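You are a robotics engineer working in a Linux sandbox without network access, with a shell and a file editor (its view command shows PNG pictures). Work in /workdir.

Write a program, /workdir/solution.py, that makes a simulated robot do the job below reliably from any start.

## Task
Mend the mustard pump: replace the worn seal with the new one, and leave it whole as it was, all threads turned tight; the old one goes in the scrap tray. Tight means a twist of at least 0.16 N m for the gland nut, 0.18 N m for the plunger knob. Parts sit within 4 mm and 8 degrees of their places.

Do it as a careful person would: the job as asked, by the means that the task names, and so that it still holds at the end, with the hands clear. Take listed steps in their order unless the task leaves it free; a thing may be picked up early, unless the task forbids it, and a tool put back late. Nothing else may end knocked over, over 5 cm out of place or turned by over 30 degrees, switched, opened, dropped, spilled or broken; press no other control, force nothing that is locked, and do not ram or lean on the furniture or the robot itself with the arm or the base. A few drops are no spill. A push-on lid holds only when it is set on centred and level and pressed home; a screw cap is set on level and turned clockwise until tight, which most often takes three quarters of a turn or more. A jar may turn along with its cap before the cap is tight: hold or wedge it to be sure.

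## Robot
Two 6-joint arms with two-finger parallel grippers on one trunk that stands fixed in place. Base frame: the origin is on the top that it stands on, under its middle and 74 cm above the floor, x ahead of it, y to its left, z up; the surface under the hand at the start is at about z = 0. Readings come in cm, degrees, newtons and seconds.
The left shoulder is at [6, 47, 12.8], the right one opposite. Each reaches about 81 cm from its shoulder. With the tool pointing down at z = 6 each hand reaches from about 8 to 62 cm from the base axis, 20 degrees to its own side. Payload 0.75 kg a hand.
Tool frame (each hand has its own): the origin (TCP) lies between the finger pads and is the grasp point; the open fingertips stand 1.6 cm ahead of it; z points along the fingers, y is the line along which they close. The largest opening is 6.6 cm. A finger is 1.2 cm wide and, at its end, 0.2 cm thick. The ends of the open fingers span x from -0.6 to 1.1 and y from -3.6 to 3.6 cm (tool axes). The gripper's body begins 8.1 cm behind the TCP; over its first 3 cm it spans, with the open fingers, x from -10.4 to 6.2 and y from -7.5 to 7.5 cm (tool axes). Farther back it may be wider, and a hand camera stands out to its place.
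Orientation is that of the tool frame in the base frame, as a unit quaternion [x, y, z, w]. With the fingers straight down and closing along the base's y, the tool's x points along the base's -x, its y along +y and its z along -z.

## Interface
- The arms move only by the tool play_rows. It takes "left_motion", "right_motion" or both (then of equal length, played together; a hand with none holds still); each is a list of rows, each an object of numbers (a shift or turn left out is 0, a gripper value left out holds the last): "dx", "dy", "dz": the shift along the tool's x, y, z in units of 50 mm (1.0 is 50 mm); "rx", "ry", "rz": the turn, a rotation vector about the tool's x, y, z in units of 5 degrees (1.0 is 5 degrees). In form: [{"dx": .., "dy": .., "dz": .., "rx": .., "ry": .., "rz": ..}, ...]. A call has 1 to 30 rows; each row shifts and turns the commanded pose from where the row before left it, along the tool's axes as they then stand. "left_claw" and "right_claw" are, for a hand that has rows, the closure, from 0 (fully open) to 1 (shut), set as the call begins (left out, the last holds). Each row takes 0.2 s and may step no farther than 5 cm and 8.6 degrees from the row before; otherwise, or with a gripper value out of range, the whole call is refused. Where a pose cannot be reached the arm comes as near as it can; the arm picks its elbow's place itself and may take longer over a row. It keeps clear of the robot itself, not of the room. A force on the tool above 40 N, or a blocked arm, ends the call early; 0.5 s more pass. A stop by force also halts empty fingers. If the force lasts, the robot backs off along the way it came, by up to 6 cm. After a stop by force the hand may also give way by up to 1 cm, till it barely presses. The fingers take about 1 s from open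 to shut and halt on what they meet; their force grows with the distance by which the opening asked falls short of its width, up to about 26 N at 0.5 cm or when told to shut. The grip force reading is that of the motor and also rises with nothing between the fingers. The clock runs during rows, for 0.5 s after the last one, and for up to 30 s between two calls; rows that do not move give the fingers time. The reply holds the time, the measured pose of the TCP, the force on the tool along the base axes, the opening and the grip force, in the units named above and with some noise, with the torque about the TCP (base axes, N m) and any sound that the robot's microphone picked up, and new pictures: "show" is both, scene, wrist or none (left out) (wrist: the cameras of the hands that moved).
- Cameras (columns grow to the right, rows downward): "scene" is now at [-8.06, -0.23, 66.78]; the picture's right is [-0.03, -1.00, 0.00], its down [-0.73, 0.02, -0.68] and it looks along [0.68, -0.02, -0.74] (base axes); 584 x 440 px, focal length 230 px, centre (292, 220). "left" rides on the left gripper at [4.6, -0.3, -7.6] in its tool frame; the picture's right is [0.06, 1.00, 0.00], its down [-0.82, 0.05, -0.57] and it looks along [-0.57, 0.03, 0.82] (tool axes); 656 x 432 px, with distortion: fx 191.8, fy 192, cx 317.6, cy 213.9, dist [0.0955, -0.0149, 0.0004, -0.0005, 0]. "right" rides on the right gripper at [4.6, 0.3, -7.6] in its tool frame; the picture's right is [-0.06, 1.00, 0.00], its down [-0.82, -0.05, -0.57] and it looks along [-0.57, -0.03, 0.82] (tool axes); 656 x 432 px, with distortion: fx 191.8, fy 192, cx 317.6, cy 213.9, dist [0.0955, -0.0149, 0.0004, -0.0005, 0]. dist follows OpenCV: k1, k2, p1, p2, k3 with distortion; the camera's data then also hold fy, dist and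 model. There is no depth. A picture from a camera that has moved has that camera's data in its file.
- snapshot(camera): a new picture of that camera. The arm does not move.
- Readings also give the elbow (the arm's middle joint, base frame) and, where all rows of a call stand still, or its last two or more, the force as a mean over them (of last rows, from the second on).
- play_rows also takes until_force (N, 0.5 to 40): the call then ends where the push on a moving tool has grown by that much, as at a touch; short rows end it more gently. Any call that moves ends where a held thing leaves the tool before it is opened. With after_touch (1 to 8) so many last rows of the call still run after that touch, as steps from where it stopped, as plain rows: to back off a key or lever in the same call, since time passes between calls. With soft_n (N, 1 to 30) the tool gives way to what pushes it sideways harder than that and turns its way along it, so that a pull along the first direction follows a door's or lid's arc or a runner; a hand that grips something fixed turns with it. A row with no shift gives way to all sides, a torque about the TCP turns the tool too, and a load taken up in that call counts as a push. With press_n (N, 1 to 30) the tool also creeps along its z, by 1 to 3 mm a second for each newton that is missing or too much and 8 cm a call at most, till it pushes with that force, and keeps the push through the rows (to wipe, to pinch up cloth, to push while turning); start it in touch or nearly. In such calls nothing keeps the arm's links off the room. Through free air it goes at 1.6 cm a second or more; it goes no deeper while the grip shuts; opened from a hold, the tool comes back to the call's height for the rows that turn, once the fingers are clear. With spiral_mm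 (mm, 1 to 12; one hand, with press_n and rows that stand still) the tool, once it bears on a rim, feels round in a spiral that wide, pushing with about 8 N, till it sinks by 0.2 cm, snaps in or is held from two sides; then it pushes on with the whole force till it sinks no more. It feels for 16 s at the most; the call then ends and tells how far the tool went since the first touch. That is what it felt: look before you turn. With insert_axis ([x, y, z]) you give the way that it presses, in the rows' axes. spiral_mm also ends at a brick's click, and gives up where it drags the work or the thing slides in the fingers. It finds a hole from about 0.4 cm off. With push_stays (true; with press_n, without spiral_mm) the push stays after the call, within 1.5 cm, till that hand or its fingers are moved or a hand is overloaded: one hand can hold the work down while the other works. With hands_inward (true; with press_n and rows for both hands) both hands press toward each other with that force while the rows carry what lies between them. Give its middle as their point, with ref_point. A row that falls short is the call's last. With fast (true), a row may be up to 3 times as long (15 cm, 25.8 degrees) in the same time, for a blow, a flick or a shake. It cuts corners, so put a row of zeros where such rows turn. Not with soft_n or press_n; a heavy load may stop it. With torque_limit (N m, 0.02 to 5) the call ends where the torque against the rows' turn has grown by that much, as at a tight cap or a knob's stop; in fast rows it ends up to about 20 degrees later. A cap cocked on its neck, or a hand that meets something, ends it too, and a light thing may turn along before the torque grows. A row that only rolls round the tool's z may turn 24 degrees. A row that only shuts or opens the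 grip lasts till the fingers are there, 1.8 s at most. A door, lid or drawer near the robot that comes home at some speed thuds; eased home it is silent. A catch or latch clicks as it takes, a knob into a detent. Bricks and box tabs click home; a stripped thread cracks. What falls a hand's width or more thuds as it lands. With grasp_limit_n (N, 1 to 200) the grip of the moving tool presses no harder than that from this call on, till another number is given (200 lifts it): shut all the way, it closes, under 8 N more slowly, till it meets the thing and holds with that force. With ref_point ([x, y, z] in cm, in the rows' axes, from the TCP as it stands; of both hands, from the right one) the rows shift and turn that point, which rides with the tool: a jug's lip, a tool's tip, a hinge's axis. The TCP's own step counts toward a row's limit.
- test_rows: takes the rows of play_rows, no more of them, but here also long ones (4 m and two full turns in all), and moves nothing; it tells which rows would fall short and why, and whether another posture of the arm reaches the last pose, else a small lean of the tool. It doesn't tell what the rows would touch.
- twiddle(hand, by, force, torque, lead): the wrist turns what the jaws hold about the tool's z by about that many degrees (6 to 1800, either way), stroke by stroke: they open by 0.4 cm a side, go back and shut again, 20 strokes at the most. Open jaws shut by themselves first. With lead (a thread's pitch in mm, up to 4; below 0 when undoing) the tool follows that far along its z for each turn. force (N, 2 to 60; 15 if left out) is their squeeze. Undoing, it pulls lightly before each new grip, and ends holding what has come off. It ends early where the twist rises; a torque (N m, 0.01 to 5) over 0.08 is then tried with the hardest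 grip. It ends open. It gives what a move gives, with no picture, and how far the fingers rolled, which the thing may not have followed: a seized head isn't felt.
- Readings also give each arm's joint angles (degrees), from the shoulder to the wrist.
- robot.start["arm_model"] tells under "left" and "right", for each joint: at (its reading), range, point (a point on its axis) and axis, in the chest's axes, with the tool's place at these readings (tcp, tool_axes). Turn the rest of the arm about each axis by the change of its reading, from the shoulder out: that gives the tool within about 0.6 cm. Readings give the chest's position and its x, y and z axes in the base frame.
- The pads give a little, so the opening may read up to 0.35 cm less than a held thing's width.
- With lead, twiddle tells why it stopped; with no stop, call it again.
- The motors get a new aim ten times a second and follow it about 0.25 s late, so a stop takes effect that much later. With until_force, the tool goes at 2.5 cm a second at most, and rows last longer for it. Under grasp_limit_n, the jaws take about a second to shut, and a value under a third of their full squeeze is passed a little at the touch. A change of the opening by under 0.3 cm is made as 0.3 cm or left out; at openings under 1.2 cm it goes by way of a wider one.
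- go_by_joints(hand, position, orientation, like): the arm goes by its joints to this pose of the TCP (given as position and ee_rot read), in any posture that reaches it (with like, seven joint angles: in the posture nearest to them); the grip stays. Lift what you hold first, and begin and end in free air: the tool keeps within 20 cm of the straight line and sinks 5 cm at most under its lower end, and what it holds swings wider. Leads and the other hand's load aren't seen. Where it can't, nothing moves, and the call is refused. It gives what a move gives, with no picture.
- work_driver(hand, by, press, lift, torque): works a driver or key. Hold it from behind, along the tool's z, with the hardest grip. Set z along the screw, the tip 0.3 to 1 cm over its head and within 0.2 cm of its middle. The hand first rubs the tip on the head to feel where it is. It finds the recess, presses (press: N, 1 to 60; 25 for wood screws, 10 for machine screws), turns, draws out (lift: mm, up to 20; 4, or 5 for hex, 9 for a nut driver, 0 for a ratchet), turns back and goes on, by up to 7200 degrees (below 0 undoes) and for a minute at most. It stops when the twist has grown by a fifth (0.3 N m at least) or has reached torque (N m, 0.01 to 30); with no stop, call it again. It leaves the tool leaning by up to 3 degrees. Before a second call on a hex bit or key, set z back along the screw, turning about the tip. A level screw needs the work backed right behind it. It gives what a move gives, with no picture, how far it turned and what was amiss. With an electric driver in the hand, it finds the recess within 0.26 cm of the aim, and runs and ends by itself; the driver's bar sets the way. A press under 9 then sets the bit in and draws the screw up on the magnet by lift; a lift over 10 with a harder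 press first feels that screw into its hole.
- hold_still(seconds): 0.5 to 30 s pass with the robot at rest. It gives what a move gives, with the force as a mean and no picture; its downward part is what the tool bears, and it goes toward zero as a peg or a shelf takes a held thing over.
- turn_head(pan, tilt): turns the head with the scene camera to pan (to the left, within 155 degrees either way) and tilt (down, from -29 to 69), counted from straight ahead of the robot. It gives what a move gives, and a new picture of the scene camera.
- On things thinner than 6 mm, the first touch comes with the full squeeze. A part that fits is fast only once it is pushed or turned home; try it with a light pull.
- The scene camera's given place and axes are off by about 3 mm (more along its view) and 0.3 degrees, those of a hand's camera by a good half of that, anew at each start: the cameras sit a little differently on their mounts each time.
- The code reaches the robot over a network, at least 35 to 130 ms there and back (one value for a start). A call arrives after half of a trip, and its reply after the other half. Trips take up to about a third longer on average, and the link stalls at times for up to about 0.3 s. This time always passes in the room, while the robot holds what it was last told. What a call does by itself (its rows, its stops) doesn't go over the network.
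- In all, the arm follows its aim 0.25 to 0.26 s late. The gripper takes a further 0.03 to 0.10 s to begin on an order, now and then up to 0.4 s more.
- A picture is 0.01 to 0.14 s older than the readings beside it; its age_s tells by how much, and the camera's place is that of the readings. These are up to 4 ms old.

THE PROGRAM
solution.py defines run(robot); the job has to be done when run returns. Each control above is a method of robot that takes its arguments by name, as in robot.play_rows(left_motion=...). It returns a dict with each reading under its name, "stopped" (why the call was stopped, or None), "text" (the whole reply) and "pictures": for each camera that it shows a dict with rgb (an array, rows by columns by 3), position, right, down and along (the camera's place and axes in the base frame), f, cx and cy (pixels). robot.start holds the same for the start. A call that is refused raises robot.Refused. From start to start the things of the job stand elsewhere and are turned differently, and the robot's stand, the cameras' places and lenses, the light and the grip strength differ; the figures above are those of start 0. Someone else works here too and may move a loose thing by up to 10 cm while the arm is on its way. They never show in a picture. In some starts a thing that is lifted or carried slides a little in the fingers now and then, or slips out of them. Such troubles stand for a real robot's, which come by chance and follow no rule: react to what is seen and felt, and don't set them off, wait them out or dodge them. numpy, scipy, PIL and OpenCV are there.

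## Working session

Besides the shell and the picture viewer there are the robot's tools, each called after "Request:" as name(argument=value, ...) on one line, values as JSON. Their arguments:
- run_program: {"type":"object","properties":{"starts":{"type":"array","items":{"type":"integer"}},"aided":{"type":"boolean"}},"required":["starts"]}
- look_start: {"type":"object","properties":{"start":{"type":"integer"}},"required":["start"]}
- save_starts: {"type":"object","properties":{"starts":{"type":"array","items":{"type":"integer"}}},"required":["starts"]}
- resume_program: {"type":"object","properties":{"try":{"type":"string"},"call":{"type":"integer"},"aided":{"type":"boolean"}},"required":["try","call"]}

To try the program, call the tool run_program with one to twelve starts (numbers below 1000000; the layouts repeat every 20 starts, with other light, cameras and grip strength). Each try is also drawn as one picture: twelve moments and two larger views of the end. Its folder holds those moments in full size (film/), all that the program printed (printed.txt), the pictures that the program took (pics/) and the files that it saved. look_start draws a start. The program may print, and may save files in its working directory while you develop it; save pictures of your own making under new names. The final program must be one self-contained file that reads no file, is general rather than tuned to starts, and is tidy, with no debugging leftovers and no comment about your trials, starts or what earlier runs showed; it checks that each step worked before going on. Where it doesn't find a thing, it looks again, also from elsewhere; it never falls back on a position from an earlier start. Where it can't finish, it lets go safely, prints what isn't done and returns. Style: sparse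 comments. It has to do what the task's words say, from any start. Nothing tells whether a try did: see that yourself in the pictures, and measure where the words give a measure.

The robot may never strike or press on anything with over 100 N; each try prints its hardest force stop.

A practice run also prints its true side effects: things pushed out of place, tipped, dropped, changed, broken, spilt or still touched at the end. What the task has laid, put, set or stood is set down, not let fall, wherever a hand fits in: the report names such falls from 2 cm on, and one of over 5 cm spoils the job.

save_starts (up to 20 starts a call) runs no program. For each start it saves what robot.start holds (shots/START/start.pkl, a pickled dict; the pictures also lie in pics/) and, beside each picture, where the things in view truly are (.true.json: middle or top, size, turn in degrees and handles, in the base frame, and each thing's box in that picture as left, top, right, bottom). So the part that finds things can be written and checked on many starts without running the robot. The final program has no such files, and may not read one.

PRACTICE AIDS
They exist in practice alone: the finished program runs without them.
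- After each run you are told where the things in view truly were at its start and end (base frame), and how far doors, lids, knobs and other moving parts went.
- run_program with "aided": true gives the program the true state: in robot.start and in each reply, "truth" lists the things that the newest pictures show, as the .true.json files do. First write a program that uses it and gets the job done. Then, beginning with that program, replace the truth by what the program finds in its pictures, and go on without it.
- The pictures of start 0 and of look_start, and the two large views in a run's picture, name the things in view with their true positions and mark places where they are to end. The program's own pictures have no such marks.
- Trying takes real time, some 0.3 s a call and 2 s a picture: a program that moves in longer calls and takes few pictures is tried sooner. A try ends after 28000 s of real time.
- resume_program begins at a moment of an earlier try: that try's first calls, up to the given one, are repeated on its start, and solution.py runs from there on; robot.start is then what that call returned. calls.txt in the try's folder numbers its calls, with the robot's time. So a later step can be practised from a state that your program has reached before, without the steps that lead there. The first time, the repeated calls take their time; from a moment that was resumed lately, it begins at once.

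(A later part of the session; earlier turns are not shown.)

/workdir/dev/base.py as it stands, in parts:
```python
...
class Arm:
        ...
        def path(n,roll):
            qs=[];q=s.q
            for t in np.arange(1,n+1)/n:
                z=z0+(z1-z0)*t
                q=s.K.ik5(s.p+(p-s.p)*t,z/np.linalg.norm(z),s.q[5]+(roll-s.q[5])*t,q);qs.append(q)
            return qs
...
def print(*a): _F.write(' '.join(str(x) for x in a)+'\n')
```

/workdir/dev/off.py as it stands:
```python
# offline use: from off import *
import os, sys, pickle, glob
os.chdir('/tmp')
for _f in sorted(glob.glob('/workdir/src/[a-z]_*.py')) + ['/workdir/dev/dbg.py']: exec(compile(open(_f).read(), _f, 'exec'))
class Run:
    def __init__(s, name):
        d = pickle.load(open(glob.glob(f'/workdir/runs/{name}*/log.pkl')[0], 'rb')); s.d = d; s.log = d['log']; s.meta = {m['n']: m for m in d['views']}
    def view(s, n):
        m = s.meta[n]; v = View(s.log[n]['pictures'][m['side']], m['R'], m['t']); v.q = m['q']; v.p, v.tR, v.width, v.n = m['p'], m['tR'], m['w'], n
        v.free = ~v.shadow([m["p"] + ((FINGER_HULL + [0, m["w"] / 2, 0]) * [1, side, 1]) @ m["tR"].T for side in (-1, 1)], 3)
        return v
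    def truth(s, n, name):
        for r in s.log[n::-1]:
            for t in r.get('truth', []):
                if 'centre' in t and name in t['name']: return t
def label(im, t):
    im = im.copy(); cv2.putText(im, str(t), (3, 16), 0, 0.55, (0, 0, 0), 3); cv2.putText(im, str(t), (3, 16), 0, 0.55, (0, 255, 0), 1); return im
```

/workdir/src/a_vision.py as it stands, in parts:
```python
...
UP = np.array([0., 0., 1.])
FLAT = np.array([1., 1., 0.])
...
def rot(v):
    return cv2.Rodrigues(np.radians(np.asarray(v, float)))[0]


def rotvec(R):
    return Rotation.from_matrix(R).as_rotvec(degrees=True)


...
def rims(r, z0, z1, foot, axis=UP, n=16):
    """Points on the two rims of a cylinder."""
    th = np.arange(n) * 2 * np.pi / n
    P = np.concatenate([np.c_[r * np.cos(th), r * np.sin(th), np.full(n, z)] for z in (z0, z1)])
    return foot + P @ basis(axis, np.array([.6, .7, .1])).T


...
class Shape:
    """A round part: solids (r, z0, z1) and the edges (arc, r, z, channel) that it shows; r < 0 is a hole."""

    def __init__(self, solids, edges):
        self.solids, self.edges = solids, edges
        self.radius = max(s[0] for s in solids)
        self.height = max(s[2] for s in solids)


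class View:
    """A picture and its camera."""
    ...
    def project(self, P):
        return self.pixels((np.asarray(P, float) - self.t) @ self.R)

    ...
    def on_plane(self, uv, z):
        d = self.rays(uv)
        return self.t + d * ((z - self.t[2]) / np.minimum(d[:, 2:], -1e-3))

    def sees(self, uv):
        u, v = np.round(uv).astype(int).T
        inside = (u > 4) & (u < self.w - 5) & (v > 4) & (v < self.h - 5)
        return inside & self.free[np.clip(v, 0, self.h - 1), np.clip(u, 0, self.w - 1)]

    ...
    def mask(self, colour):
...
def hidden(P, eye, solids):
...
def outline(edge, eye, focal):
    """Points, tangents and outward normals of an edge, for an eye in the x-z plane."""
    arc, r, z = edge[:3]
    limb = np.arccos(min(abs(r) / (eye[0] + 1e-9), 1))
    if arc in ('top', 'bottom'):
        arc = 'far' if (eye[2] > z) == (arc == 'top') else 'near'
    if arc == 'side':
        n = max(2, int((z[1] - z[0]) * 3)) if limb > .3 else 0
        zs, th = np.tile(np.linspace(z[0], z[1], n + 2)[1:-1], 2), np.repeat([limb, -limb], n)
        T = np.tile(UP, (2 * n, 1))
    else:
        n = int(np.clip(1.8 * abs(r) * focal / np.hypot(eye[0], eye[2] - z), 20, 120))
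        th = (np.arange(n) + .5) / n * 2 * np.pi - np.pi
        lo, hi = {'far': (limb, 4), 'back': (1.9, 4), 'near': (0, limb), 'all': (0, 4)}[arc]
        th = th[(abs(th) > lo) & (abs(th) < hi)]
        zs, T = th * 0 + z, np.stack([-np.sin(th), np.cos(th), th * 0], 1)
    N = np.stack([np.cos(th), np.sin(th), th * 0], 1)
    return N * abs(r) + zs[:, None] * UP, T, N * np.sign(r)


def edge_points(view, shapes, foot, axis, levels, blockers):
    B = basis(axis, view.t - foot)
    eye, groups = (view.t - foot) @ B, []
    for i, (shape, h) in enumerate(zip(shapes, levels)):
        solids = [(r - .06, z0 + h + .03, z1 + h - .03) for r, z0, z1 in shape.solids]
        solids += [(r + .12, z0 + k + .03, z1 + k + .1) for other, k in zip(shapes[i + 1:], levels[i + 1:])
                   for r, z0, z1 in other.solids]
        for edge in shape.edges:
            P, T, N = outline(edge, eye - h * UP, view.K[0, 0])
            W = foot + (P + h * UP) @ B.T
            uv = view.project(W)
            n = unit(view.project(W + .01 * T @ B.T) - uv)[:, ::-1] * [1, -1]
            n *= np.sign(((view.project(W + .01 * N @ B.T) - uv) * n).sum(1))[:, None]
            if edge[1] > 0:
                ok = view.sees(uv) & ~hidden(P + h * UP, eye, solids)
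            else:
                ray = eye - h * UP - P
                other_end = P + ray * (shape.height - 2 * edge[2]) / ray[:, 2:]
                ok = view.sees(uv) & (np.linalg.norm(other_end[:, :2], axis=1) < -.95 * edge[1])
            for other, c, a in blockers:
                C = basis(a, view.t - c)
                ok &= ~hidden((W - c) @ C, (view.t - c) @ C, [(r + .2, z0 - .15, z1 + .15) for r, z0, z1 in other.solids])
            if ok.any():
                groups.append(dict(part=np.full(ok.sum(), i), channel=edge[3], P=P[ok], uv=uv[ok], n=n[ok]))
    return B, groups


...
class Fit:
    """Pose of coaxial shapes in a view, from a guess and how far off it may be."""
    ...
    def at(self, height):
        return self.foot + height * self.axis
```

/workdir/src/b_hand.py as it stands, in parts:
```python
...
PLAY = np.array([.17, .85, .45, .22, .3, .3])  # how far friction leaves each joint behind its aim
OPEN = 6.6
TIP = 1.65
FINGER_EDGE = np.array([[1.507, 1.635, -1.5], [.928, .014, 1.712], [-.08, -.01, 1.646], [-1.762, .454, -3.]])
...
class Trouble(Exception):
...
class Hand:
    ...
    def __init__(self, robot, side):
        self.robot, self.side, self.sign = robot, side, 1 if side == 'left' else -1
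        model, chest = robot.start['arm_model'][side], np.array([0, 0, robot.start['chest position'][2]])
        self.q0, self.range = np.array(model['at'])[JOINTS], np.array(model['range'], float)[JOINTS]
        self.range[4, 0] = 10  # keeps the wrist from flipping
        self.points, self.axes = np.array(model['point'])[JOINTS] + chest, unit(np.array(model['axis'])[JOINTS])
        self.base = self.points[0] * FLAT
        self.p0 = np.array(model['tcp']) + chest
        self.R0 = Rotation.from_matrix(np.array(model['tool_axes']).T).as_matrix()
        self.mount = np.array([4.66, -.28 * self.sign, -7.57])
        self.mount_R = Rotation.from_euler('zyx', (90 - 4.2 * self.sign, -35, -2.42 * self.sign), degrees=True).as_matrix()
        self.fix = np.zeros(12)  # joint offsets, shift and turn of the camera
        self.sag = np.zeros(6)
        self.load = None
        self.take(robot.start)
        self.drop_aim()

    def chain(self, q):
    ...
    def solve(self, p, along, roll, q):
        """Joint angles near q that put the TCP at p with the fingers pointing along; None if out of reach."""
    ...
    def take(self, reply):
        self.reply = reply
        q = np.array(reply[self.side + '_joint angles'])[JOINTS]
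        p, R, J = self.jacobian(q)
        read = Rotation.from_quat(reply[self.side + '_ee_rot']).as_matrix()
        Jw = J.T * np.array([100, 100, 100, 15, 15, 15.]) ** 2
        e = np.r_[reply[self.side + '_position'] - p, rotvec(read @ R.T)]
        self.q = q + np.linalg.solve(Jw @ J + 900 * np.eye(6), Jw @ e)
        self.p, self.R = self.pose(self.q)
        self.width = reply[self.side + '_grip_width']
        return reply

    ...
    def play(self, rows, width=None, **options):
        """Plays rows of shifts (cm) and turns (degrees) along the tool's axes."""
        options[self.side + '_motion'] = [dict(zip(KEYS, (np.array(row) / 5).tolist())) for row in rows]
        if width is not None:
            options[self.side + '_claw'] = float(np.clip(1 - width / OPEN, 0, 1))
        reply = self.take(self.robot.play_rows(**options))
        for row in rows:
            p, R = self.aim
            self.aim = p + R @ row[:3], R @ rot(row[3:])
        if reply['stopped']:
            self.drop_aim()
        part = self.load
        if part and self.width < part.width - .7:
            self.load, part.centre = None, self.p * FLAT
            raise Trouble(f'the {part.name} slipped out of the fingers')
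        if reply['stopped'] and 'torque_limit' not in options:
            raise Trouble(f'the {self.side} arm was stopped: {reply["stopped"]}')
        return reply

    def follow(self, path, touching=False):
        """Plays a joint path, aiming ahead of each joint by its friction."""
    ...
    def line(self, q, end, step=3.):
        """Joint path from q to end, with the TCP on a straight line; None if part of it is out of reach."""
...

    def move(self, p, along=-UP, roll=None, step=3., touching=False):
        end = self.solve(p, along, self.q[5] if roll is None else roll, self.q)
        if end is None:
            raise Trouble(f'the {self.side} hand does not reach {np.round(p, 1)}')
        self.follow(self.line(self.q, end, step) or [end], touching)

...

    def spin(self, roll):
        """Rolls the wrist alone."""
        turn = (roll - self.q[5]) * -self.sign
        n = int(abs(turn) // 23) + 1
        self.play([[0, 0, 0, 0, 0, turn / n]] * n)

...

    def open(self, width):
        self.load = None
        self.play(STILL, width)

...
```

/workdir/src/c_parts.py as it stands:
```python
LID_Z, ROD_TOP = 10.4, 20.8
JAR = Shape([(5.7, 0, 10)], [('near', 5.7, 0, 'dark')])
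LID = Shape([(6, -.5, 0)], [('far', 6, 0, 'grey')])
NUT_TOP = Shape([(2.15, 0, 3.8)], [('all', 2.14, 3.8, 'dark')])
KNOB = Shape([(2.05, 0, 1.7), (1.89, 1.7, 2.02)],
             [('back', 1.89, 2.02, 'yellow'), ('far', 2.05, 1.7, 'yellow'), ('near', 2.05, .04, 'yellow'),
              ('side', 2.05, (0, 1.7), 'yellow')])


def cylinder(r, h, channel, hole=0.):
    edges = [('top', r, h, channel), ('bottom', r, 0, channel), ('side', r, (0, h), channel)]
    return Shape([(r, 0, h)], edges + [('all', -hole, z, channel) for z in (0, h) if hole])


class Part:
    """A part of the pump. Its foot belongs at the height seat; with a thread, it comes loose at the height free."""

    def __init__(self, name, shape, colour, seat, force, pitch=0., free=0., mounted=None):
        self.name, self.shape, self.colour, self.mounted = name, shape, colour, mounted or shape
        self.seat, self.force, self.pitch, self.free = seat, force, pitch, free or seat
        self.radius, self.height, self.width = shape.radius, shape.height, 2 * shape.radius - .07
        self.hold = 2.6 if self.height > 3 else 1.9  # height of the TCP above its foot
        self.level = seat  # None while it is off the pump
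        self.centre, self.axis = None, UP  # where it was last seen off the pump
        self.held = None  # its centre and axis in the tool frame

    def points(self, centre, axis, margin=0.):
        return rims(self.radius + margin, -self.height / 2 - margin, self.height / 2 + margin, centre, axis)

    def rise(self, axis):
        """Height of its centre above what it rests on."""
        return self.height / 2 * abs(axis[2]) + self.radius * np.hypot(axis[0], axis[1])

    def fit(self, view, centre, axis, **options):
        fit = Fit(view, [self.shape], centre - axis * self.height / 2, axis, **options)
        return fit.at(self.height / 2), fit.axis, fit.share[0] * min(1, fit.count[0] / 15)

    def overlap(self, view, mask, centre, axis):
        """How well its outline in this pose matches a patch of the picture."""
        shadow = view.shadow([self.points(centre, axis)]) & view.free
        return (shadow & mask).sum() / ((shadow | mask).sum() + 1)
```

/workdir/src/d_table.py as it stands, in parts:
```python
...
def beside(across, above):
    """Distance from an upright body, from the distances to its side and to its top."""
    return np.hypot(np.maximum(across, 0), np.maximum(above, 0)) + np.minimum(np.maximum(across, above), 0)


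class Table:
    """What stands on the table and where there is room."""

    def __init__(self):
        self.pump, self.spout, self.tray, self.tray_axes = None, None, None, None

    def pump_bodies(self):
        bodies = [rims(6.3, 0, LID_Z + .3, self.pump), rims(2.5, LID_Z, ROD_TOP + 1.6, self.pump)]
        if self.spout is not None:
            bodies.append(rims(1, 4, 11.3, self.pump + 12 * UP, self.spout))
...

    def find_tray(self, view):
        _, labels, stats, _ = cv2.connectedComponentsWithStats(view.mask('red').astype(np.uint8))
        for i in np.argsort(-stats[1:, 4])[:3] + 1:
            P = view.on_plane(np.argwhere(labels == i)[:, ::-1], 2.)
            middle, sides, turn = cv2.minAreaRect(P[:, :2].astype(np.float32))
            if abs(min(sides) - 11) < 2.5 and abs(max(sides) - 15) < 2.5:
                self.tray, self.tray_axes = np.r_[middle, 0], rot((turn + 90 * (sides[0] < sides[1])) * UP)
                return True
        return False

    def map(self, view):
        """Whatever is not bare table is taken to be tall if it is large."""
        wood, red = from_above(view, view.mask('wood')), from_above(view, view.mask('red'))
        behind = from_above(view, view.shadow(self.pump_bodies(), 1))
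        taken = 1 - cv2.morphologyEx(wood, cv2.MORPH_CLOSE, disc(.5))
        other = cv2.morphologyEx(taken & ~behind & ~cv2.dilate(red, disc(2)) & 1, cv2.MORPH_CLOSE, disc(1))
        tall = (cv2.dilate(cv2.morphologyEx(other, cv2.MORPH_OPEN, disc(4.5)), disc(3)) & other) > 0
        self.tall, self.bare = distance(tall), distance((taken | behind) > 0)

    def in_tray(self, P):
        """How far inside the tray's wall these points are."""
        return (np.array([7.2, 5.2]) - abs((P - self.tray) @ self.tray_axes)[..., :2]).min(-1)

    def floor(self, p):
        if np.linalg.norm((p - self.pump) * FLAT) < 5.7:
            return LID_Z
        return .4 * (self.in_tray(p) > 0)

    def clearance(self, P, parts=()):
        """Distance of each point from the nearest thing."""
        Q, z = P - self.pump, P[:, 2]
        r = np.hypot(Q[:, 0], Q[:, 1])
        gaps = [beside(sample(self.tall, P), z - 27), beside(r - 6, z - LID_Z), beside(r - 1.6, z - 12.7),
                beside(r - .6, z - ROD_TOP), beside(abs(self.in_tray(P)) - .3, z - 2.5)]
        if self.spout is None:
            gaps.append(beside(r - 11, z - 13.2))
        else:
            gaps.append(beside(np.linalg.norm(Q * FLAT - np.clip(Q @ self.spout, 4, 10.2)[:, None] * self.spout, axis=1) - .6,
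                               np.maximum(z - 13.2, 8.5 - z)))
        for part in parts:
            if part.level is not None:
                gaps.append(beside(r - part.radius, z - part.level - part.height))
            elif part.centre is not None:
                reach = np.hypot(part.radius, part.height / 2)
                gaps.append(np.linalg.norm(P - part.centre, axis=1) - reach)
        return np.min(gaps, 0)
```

View /tmp/m.png

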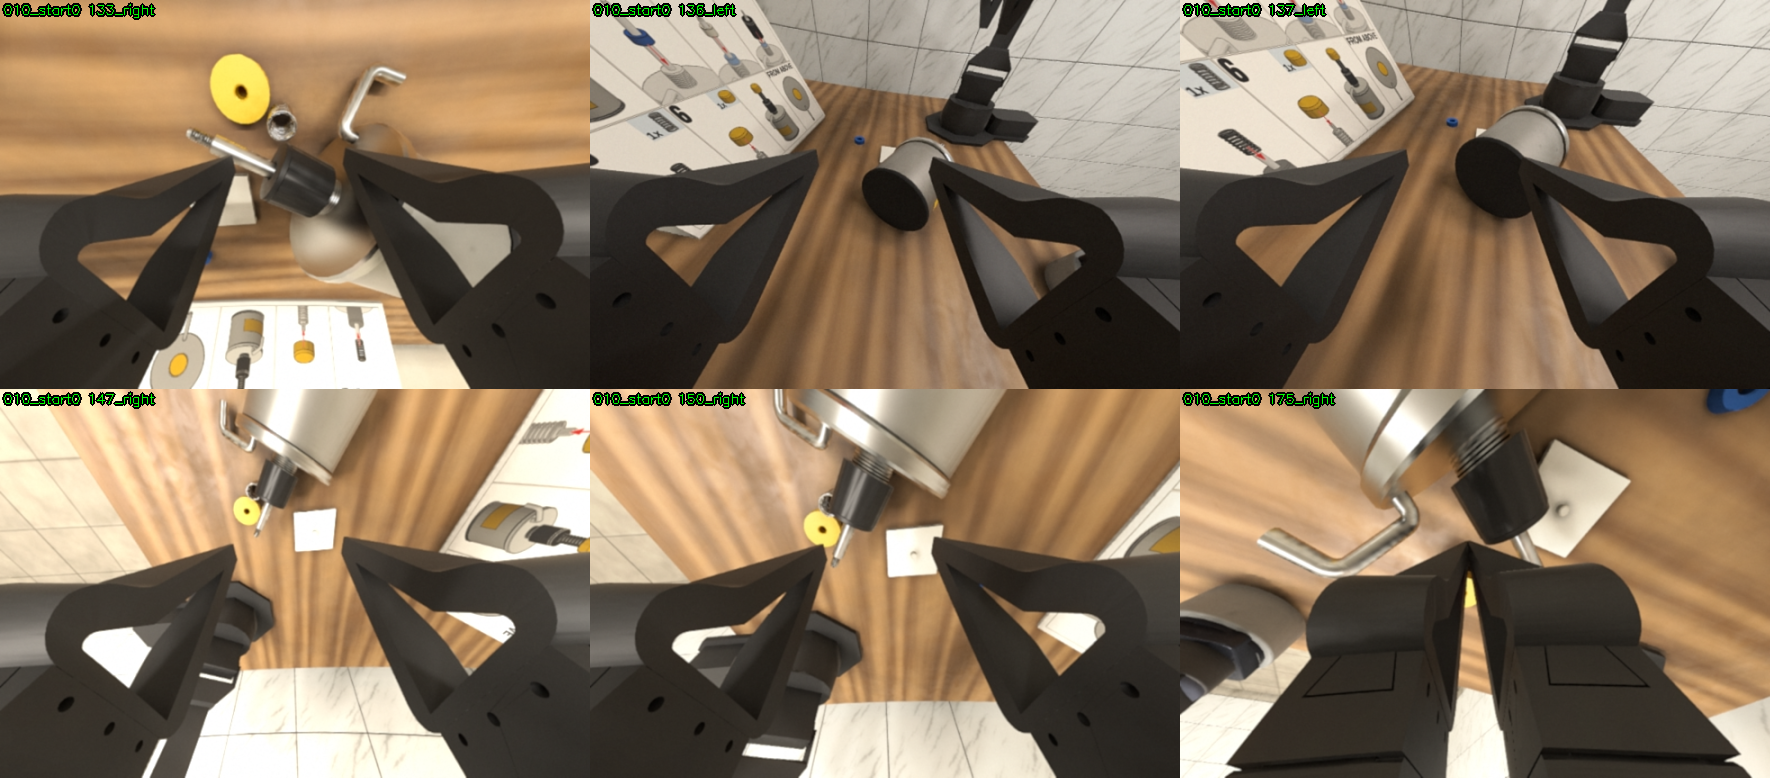

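```bash
cd /workdir && cat > /tmp/v2.py <<'E'
import sys; sys.path.insert(0,'/workdir/dev')
from off import *
r=Run('023')
for rt,h in ((2.05,2.),(1.95,2.),(1.9,2.05),(1.93,2.02)):
    sh=Shape([(2.05,0,1.7),(rt,1.7,h)],[('top',rt,h,'yellow'),('bottom',2.05,0,'yellow'),('side',2.05,(0,1.7),'yellow')])
    P=Part('k',sh,'yellow',19.3,20)
    for n,c in ((87,[37.5,17.04,1]),(387,[37.5,17.04,1]),(81,None),(396,None)):
        v=r.view(n)
        if c is None: c=v.p+v.tR@[0,0,.7]
        ce,ax,s=P.fit(v,np.array(c,float),UP,shift=np.array([.6,.6,.5]),tilt=6,search=14)
        print(rt,h,n,ce,np.degrees(ax[:2]),'%.2f'%s,r.truth(n,'knob')['centre'])
pump={109:[28.97,1.8],116:[29,1.71],122:[29,1.74],131:[28.78,1.47],137:[28.8,1.45],143:[28.8,1.45],152:[28.8,1.45],303:[28.78,1.45],330:[28.78,1.45],356:[29.3,1.35]}
for rr,h in ((2.14,3.8),(2.19,3.8),(2.14,4.0)):
    sh=Shape([(2.15,0,h)],[('all',rr,h,'dark')]); out=[]
    for n,p in pump.items():
        t=r.truth(n,'gland')['centre'][2]-1.9
        f=Fit(r.view(n),[LID,sh],np.r_[p,0],UP,[LID_Z,t],np.array([.5,.5,.08]),.25,[0,.3],10)
        out.append((f.levels[1]+f.foot[2]-t,f.share[1]))
    print(rr,h,np.array(out).T)
E
python3 /tmp/v2.py
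```

```text
2.05 2.0 87 [37.5  17.06  0.49] [-3.49  2.19] 1.00 [38.0, 17.5, 1.1]
2.05 2.0 387 [37.47 17.07  0.52] [-1.19 -3.37] 0.95 [38.0, 17.5, 1.1]
2.05 2.0 81 [37.3  17.17  4.97] [0.79 4.81] 0.90 [37.7, 17.6, 5.5]
2.05 2.0 396 [28.86  5.64 22.71] [-4.57 -0.41] 0.93 [29.4, 5.7, 23.1]
1.95 2.0 87 [37.38 17.14  1.01] [-6.97  4.  ] 1.00 [38.0, 17.5, 1.1]
1.95 2.0 387 [37.42 16.92  1.05] [-1.13 -5.97] 0.94 [38.0, 17.5, 1.1]
1.95 2.0 81 [37.26 17.16  5.14] [1.03 1.28] 1.00 [37.7, 17.6, 5.5]
1.95 2.0 396 [28.9   5.62 22.86] [-2.02  0.83] 0.98 [29.4, 5.7, 23.1]
1.9 2.05 87 [37.3  17.19  1.32] [-8.95  5.04] 0.91 [38.0, 17.5, 1.1]
1.9 2.05 387 [37.4  16.83  1.31] [-1.22 -5.93] 0.89 [38.0, 17.5, 1.1]
1.9 2.05 81 [37.27 17.14  5.18] [ 2.21 -0.5 ] 1.00 [37.7, 17.6, 5.5]
1.9 2.05 396 [28.91  5.63 22.9 ] [-1.15  2.12] 0.97 [29.4, 5.7, 23.1]
1.93 2.02 87 [37.36 17.15  1.11] [-7.9   4.15] 0.97 [38.0, 17.5, 1.1]
1.93 2.02 387 [37.41 16.88  1.16] [-1.04 -5.53] 0.89 [38.0, 17.5, 1.1]
1.93 2.02 81 [37.27 17.15  5.15] [1.56 0.61] 1.00 [37.7, 17.6, 5.5]
1.93 2.02 396 [28.9   5.63 22.88] [-1.62  1.36] 0.98 [29.4, 5.7, 23.1]
2.14 3.8 [[0.17 0.2  0.17 0.14 0.24 0.22 0.18 0.2  0.16 0.15]
 [0.65 0.64 0.7  0.64 0.68 0.69 0.68 0.83 0.8  0.74]]
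2.19 3.8 [[0.06 0.16 0.12 0.11 0.22 0.18 0.16 0.09 0.04 0.08]
 [0.67 0.57 0.54 0.61 0.68 0.63 0.64 0.85 0.82 0.55]]
2.14 4.0 [[-0.03  0.   -0.03 -0.05  0.04  0.03 -0.02  0.   -0.04 -0.05]
 [ 0.65  0.65  0.7   0.64  0.68  0.7   0.68  0.83  0.8   0.74]]
```

```bash
cd /workdir && cp -r src /workdir/dev/src_023 && python3 - <<'E'
import re
p='src/b_hand.py'; s=open(p).read()
s=s.replace("""OPEN = 6.6
""","""RUN_UP = np.array([.3, .7, .9, .35, .5, 0])  # and how far each has to go to get over it
OPEN = 6.6
""")
s=s.replace("""        self.load = None
        self.take(robot.start)""","""        self.load, self.grip = None, None
        self.take(robot.start)""")
s=s.replace("""        self.width = reply[self.side + '_grip_width']
""","""        self.width, self.twist = reply[self.side + '_grip_width'], reply[self.side + '_torque'][2]
""")
s=s.replace("""        part = self.load
        if part and self.width < part.width - .7:
            self.load, part.centre = None, self.p * FLAT
            raise Trouble(f'the {part.name} slipped out of the fingers')
""","""        if self.grip and self.width < self.grip - .6:
            raise Trouble(f'the {self.load.name} slipped from the fingers')
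""")
a=s.index("    def move(self"); b=s.index("    def spin(self")
s=s[:a]+'''    def reach(self, p, along, roll):
        q = self.solve(p, along, self.q[5] if roll is None else roll, self.q)
        if q is None:
            raise Trouble(f'the {self.side} hand does not reach {np.round(p, 1)}')
        return q

    def move(self, p, along=-UP, roll=None, step=3., touching=False):
        end = self.reach(p, along, roll)
        self.follow(self.line(self.q, end, step) or [end], touching)

    def settle(self, p, along=-UP, roll=None, within=.1):
        """Comes up to p from behind, correcting the aim each time, as sticking joints ignore small steps."""
        end = self.reach(p, along, roll)
        back = self.reach(p - .6 * along, along, end[5]) - end
        way = np.where([0, 1, 1, 0, 1, 0] * back > 0, -1, 1)
        start = end - way * np.maximum(abs(back), RUN_UP)
        path = self.line(self.q, start, 1.5) or [start]
        for gain in (1, .6, .6, .6, .6):
            e = self.R.T @ (p - self.p)
            if np.hypot(*e[:2]) < within and abs(e[2]) < .2 + within / 2:
                break
            self.follow(path + [start, (start + end) / 2, end], True)
            self.sag, self.lag, path = self.sag + gain * (end - self.q), way * PLAY, [start]

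    def relax(self, down=0.):
        """Aims where the hand is, so that it pulls on nothing."""
        (p, R), (p1, R1) = self.aim, self.chain(self.q + self.sag)[:2]
        self.lag = np.zeros(6)
        self.play([np.r_[R.T @ (p1 - down * UP - p), rotvec(R.T @ R1)] / 2] * 2)

'''+s[b:]
s=s.replace("""    def open(self, width):
        self.load = None
""","""    def open(self, width):
        self.load, self.grip = None, None
""")
open(p,'w').write(s)

p='src/c_parts.py'; s=open(p).read()
s='''LID_Z, ROD_TOP = 10.4, 20.8
JAR = Shape([(5.7, 0, 10)], [('near', 5.7, 0, 'dark')])
LID = Shape([(6, -.5, 0)], [('far', 6, 0, 'grey')])
NUT_TOP = Shape([(2.15, 0, 4.)], [('all', 2.14, 4., 'dark')])
KNOB_TOP = Shape([(2.05, 0, 1.7), (1.89, 1.7, 2.02)],
                 [('back', 1.89, 2.02, 'yellow'), ('far', 2.05, 1.7, 'yellow'), ('near', 2.05, .04, 'yellow'),
                  ('side', 2.05, (0, 1.7), 'yellow')])
KNOB = Shape([(2.05, 0, 1.7), (1.94, 1.7, 2.02)],
             [('top', 1.94, 2.02, 'yellow'), ('bottom', 2.05, 0, 'yellow'), ('side', 2.05, (0, 1.7), 'yellow')])


def cylinder(r, h, channel):
    return Shape([(r, 0, h)], [('top', r, h, channel), ('bottom', r, 0, channel), ('side', r, (0, h), channel)])


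class Part:
    """A part of the pump, whose foot belongs at the height seat."""
    pitch, holed, force = 0., 0, 10

    def __init__(self, name, shape, colour, seat):
        self.name, self.shape, self.colour, self.seat, self.free = name, shape, colour, seat, seat
        self.radius, self.height, self.width = shape.radius, shape.height, 2 * shape.radius - .07
        self.hold = 2.6 if self.height > 3 else 1.9  # height of the TCP above its foot
        self.level = seat  # None while it is off the pump
        self.centre, self.axis = None, UP  # where it was last seen off the pump
        self.held = None  # its centre and axis in the tool frame

    def points(self, centre, axis, margin=0.):
        return rims(self.radius + margin, -self.height / 2 - margin, self.height / 2 + margin, centre, axis)

    def rise(self, axis):
        """Height of its centre above what it rests on."""
        return self.height / 2 * abs(axis[2]) + self.radius * np.hypot(axis[0], axis[1])

    def slant(self, axis):
        """The lean of the tool that stands it upright, if its axis in the tool frame is this."""
        lean = np.degrees(np.arctan2(axis[0], -axis[2]))
        return lean if self.holed else (lean + 90) % 180 - 90

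    def fit(self, view, centre, axis, **options):
        fit = Fit(view, [self.shape], centre - axis * self.height / 2, axis, **options)
        return fit.at(self.height / 2), fit.axis, fit.share[0] * min(1, fit.count[0] / 15)


class Screwed(Part):
    """A part that comes off its thread at the height free. holed: 1 if its top has the small hole, -1 if its foot."""
    force = 20

    def __init__(self, name, shape, colour, seat, free, pitch, tight, holed, from_above):
        super().__init__(name, shape, colour, seat)
        self.free, self.pitch, self.tight, self.holed, self.from_above = free, pitch, tight, holed, from_above


'''
open(p,'w').write(s)

p='src/d_table.py'; s=open(p).read()
s=s.replace("""class Table:
""",'''class Plate:
    """A flat oblong thing on the table."""

    def __init__(self, colour, length, width, top):
        self.colour, self.size, self.top = colour, np.array([length, width]), top
        self.middle, self.axes = np.full(3, 1e3), np.eye(3)

    def find(self, view):
        _, labels, stats, _ = cv2.connectedComponentsWithStats(view.mask(self.colour).astype(np.uint8))
        for i in np.argsort(-stats[1:, 4])[:20] + 1:
            P = view.on_plane(np.argwhere(labels == i)[:, ::-1], .8 * self.top)[:, :2].astype(np.float32)
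            middle, sides, turn = cv2.minAreaRect(P)
            oblong = cv2.contourArea(cv2.convexHull(P)) > .85 * np.prod(sides)
            if oblong and (abs(np.sort(sides)[::-1] / self.size - 1) < .2).all():
                self.middle, self.axes = np.r_[middle, 0], rot((turn + 90 * (sides[0] < sides[1])) * UP)
                return True
        return False

    def inside(self, P):
        return (self.size / 2 - abs((P - self.middle) @ self.axes)[..., :2]).min(-1)


class Table:
''')
s=s.replace("""        self.pump, self.spout, self.tray, self.tray_axes = None, None, None, None
""","""        self.pump, self.spout, self.tall, self.bare = None, None, None, None
        self.tray, self.board = Plate('red', 15, 11, 2.5), Plate('white', 7, 7, .8)
""")
a=s.index("    def find_tray"); b=s.index("    def map(")
s=s[:a]+s[b:]
a=s.index("    def in_tray"); b=s.index("    def clearance")
s=s[:a]+'''    def floor(self, p):
        if np.linalg.norm((p - self.pump) * FLAT) < 5.7:
            return LID_Z
        return .4 if self.tray.inside(p) > 0 else self.board.top * (self.board.inside(p) > 0)

    def shows_tray(self, view, p):
        """Whether the tray's floor is seen on all sides of p."""
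        uv = view.project(rims(2.3, .4, .4, p * FLAT))
        u, v = uv[view.sees(uv)].round().astype(int).T
        return len(u) > 6 and view.mask('red')[v, u].mean() > .8

'''+s[b:]
s=s.replace("""                beside(r - .6, z - ROD_TOP), beside(abs(self.in_tray(P)) - .3, z - 2.5)]""",
"""                beside(r - .6, z - ROD_TOP), beside(abs(self.tray.inside(P) - .3) - .3, z - self.tray.top),
                beside(-self.board.inside(P), z - self.board.top),
                beside(np.linalg.norm((P - self.board.middle) * FLAT, axis=1) - .4, z - 1.6)]""")
open(p,'w').write(s)
p='src/a_vision.py'; s=open(p).read()
s=s.replace('''that it shows; r < 0 is a hole."""''','''that it shows."""''')
s=s.replace("min(abs(r) / (eye[0] + 1e-9), 1)","min(r / (eye[0] + 1e-9), 1)").replace("1.8 * abs(r) * focal","1.8 * r * focal").replace("return N * abs(r) + zs[:, None] * UP, T, N * np.sign(r)","return N * r + zs[:, None] * UP, T, N")
a=s.index("            if edge[1] > 0:"); b=s.index("            for other, c, a in blockers")
s=s[:a]+"            ok = view.sees(uv) & ~hidden(P + h * UP, eye, solids)\n"+s[b:]
open(p,'w').write(s)
E
cat > /tmp/v3.py <<'E'
import sys; sys.path.insert(0,'/workdir/dev')
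from off import *
import json
from PIL import Image
for s in range(20,30):
    f=sorted(glob.glob(f'/workdir/runs/021_start{s}/pics/*scene*.png'))[-1]
    pic=json.load(open(f[:-4]+'.json')); pic['rgb']=np.array(Image.open(f).convert('RGB'))
    v=View(pic); T=Table(); print(s,T.tray.find(v),T.tray.middle,T.board.find(v),T.board.middle,T.board.axes[:2,0])
E
python3 /tmp/v3.py
```

```text
20 True [26.18 24.76  0.  ] True [ 26.48 -26.91   0.  ] [-1.    0.01]
21 True [26.27 25.26  0.  ] True [ 25.98 -26.34   0.  ] [-1.    0.01]
22 True [26.26 29.14  0.  ] True [ 26.36 -22.46   0.  ] [-1.    0.01]
23 True [21.56 20.53  0.  ] True [ 21.47 -31.86   0.  ] [1.   0.02]
24 True [26.68 30.25  0.  ] True [ 26.81 -21.59   0.  ] [1.   0.01]
25 True [26.26 20.5   0.  ] True [ 22.61 -30.15   0.  ] [0.98 0.18]
26 True [21.36 30.07  0.  ] True [ 21.23 -21.76   0.  ] [-1.  0.]
27 True [26.38 30.3   0.  ] True [ 26.31 -21.73   0.  ] [0.02 1.  ]
28 True [26.55 25.44  0.  ] True [ 26.82 -26.39   0.  ] [1.   0.02]
29 True [26.43 19.72  0.  ] True [ 26.62 -32.13   0.  ] [-1.  0.]
```

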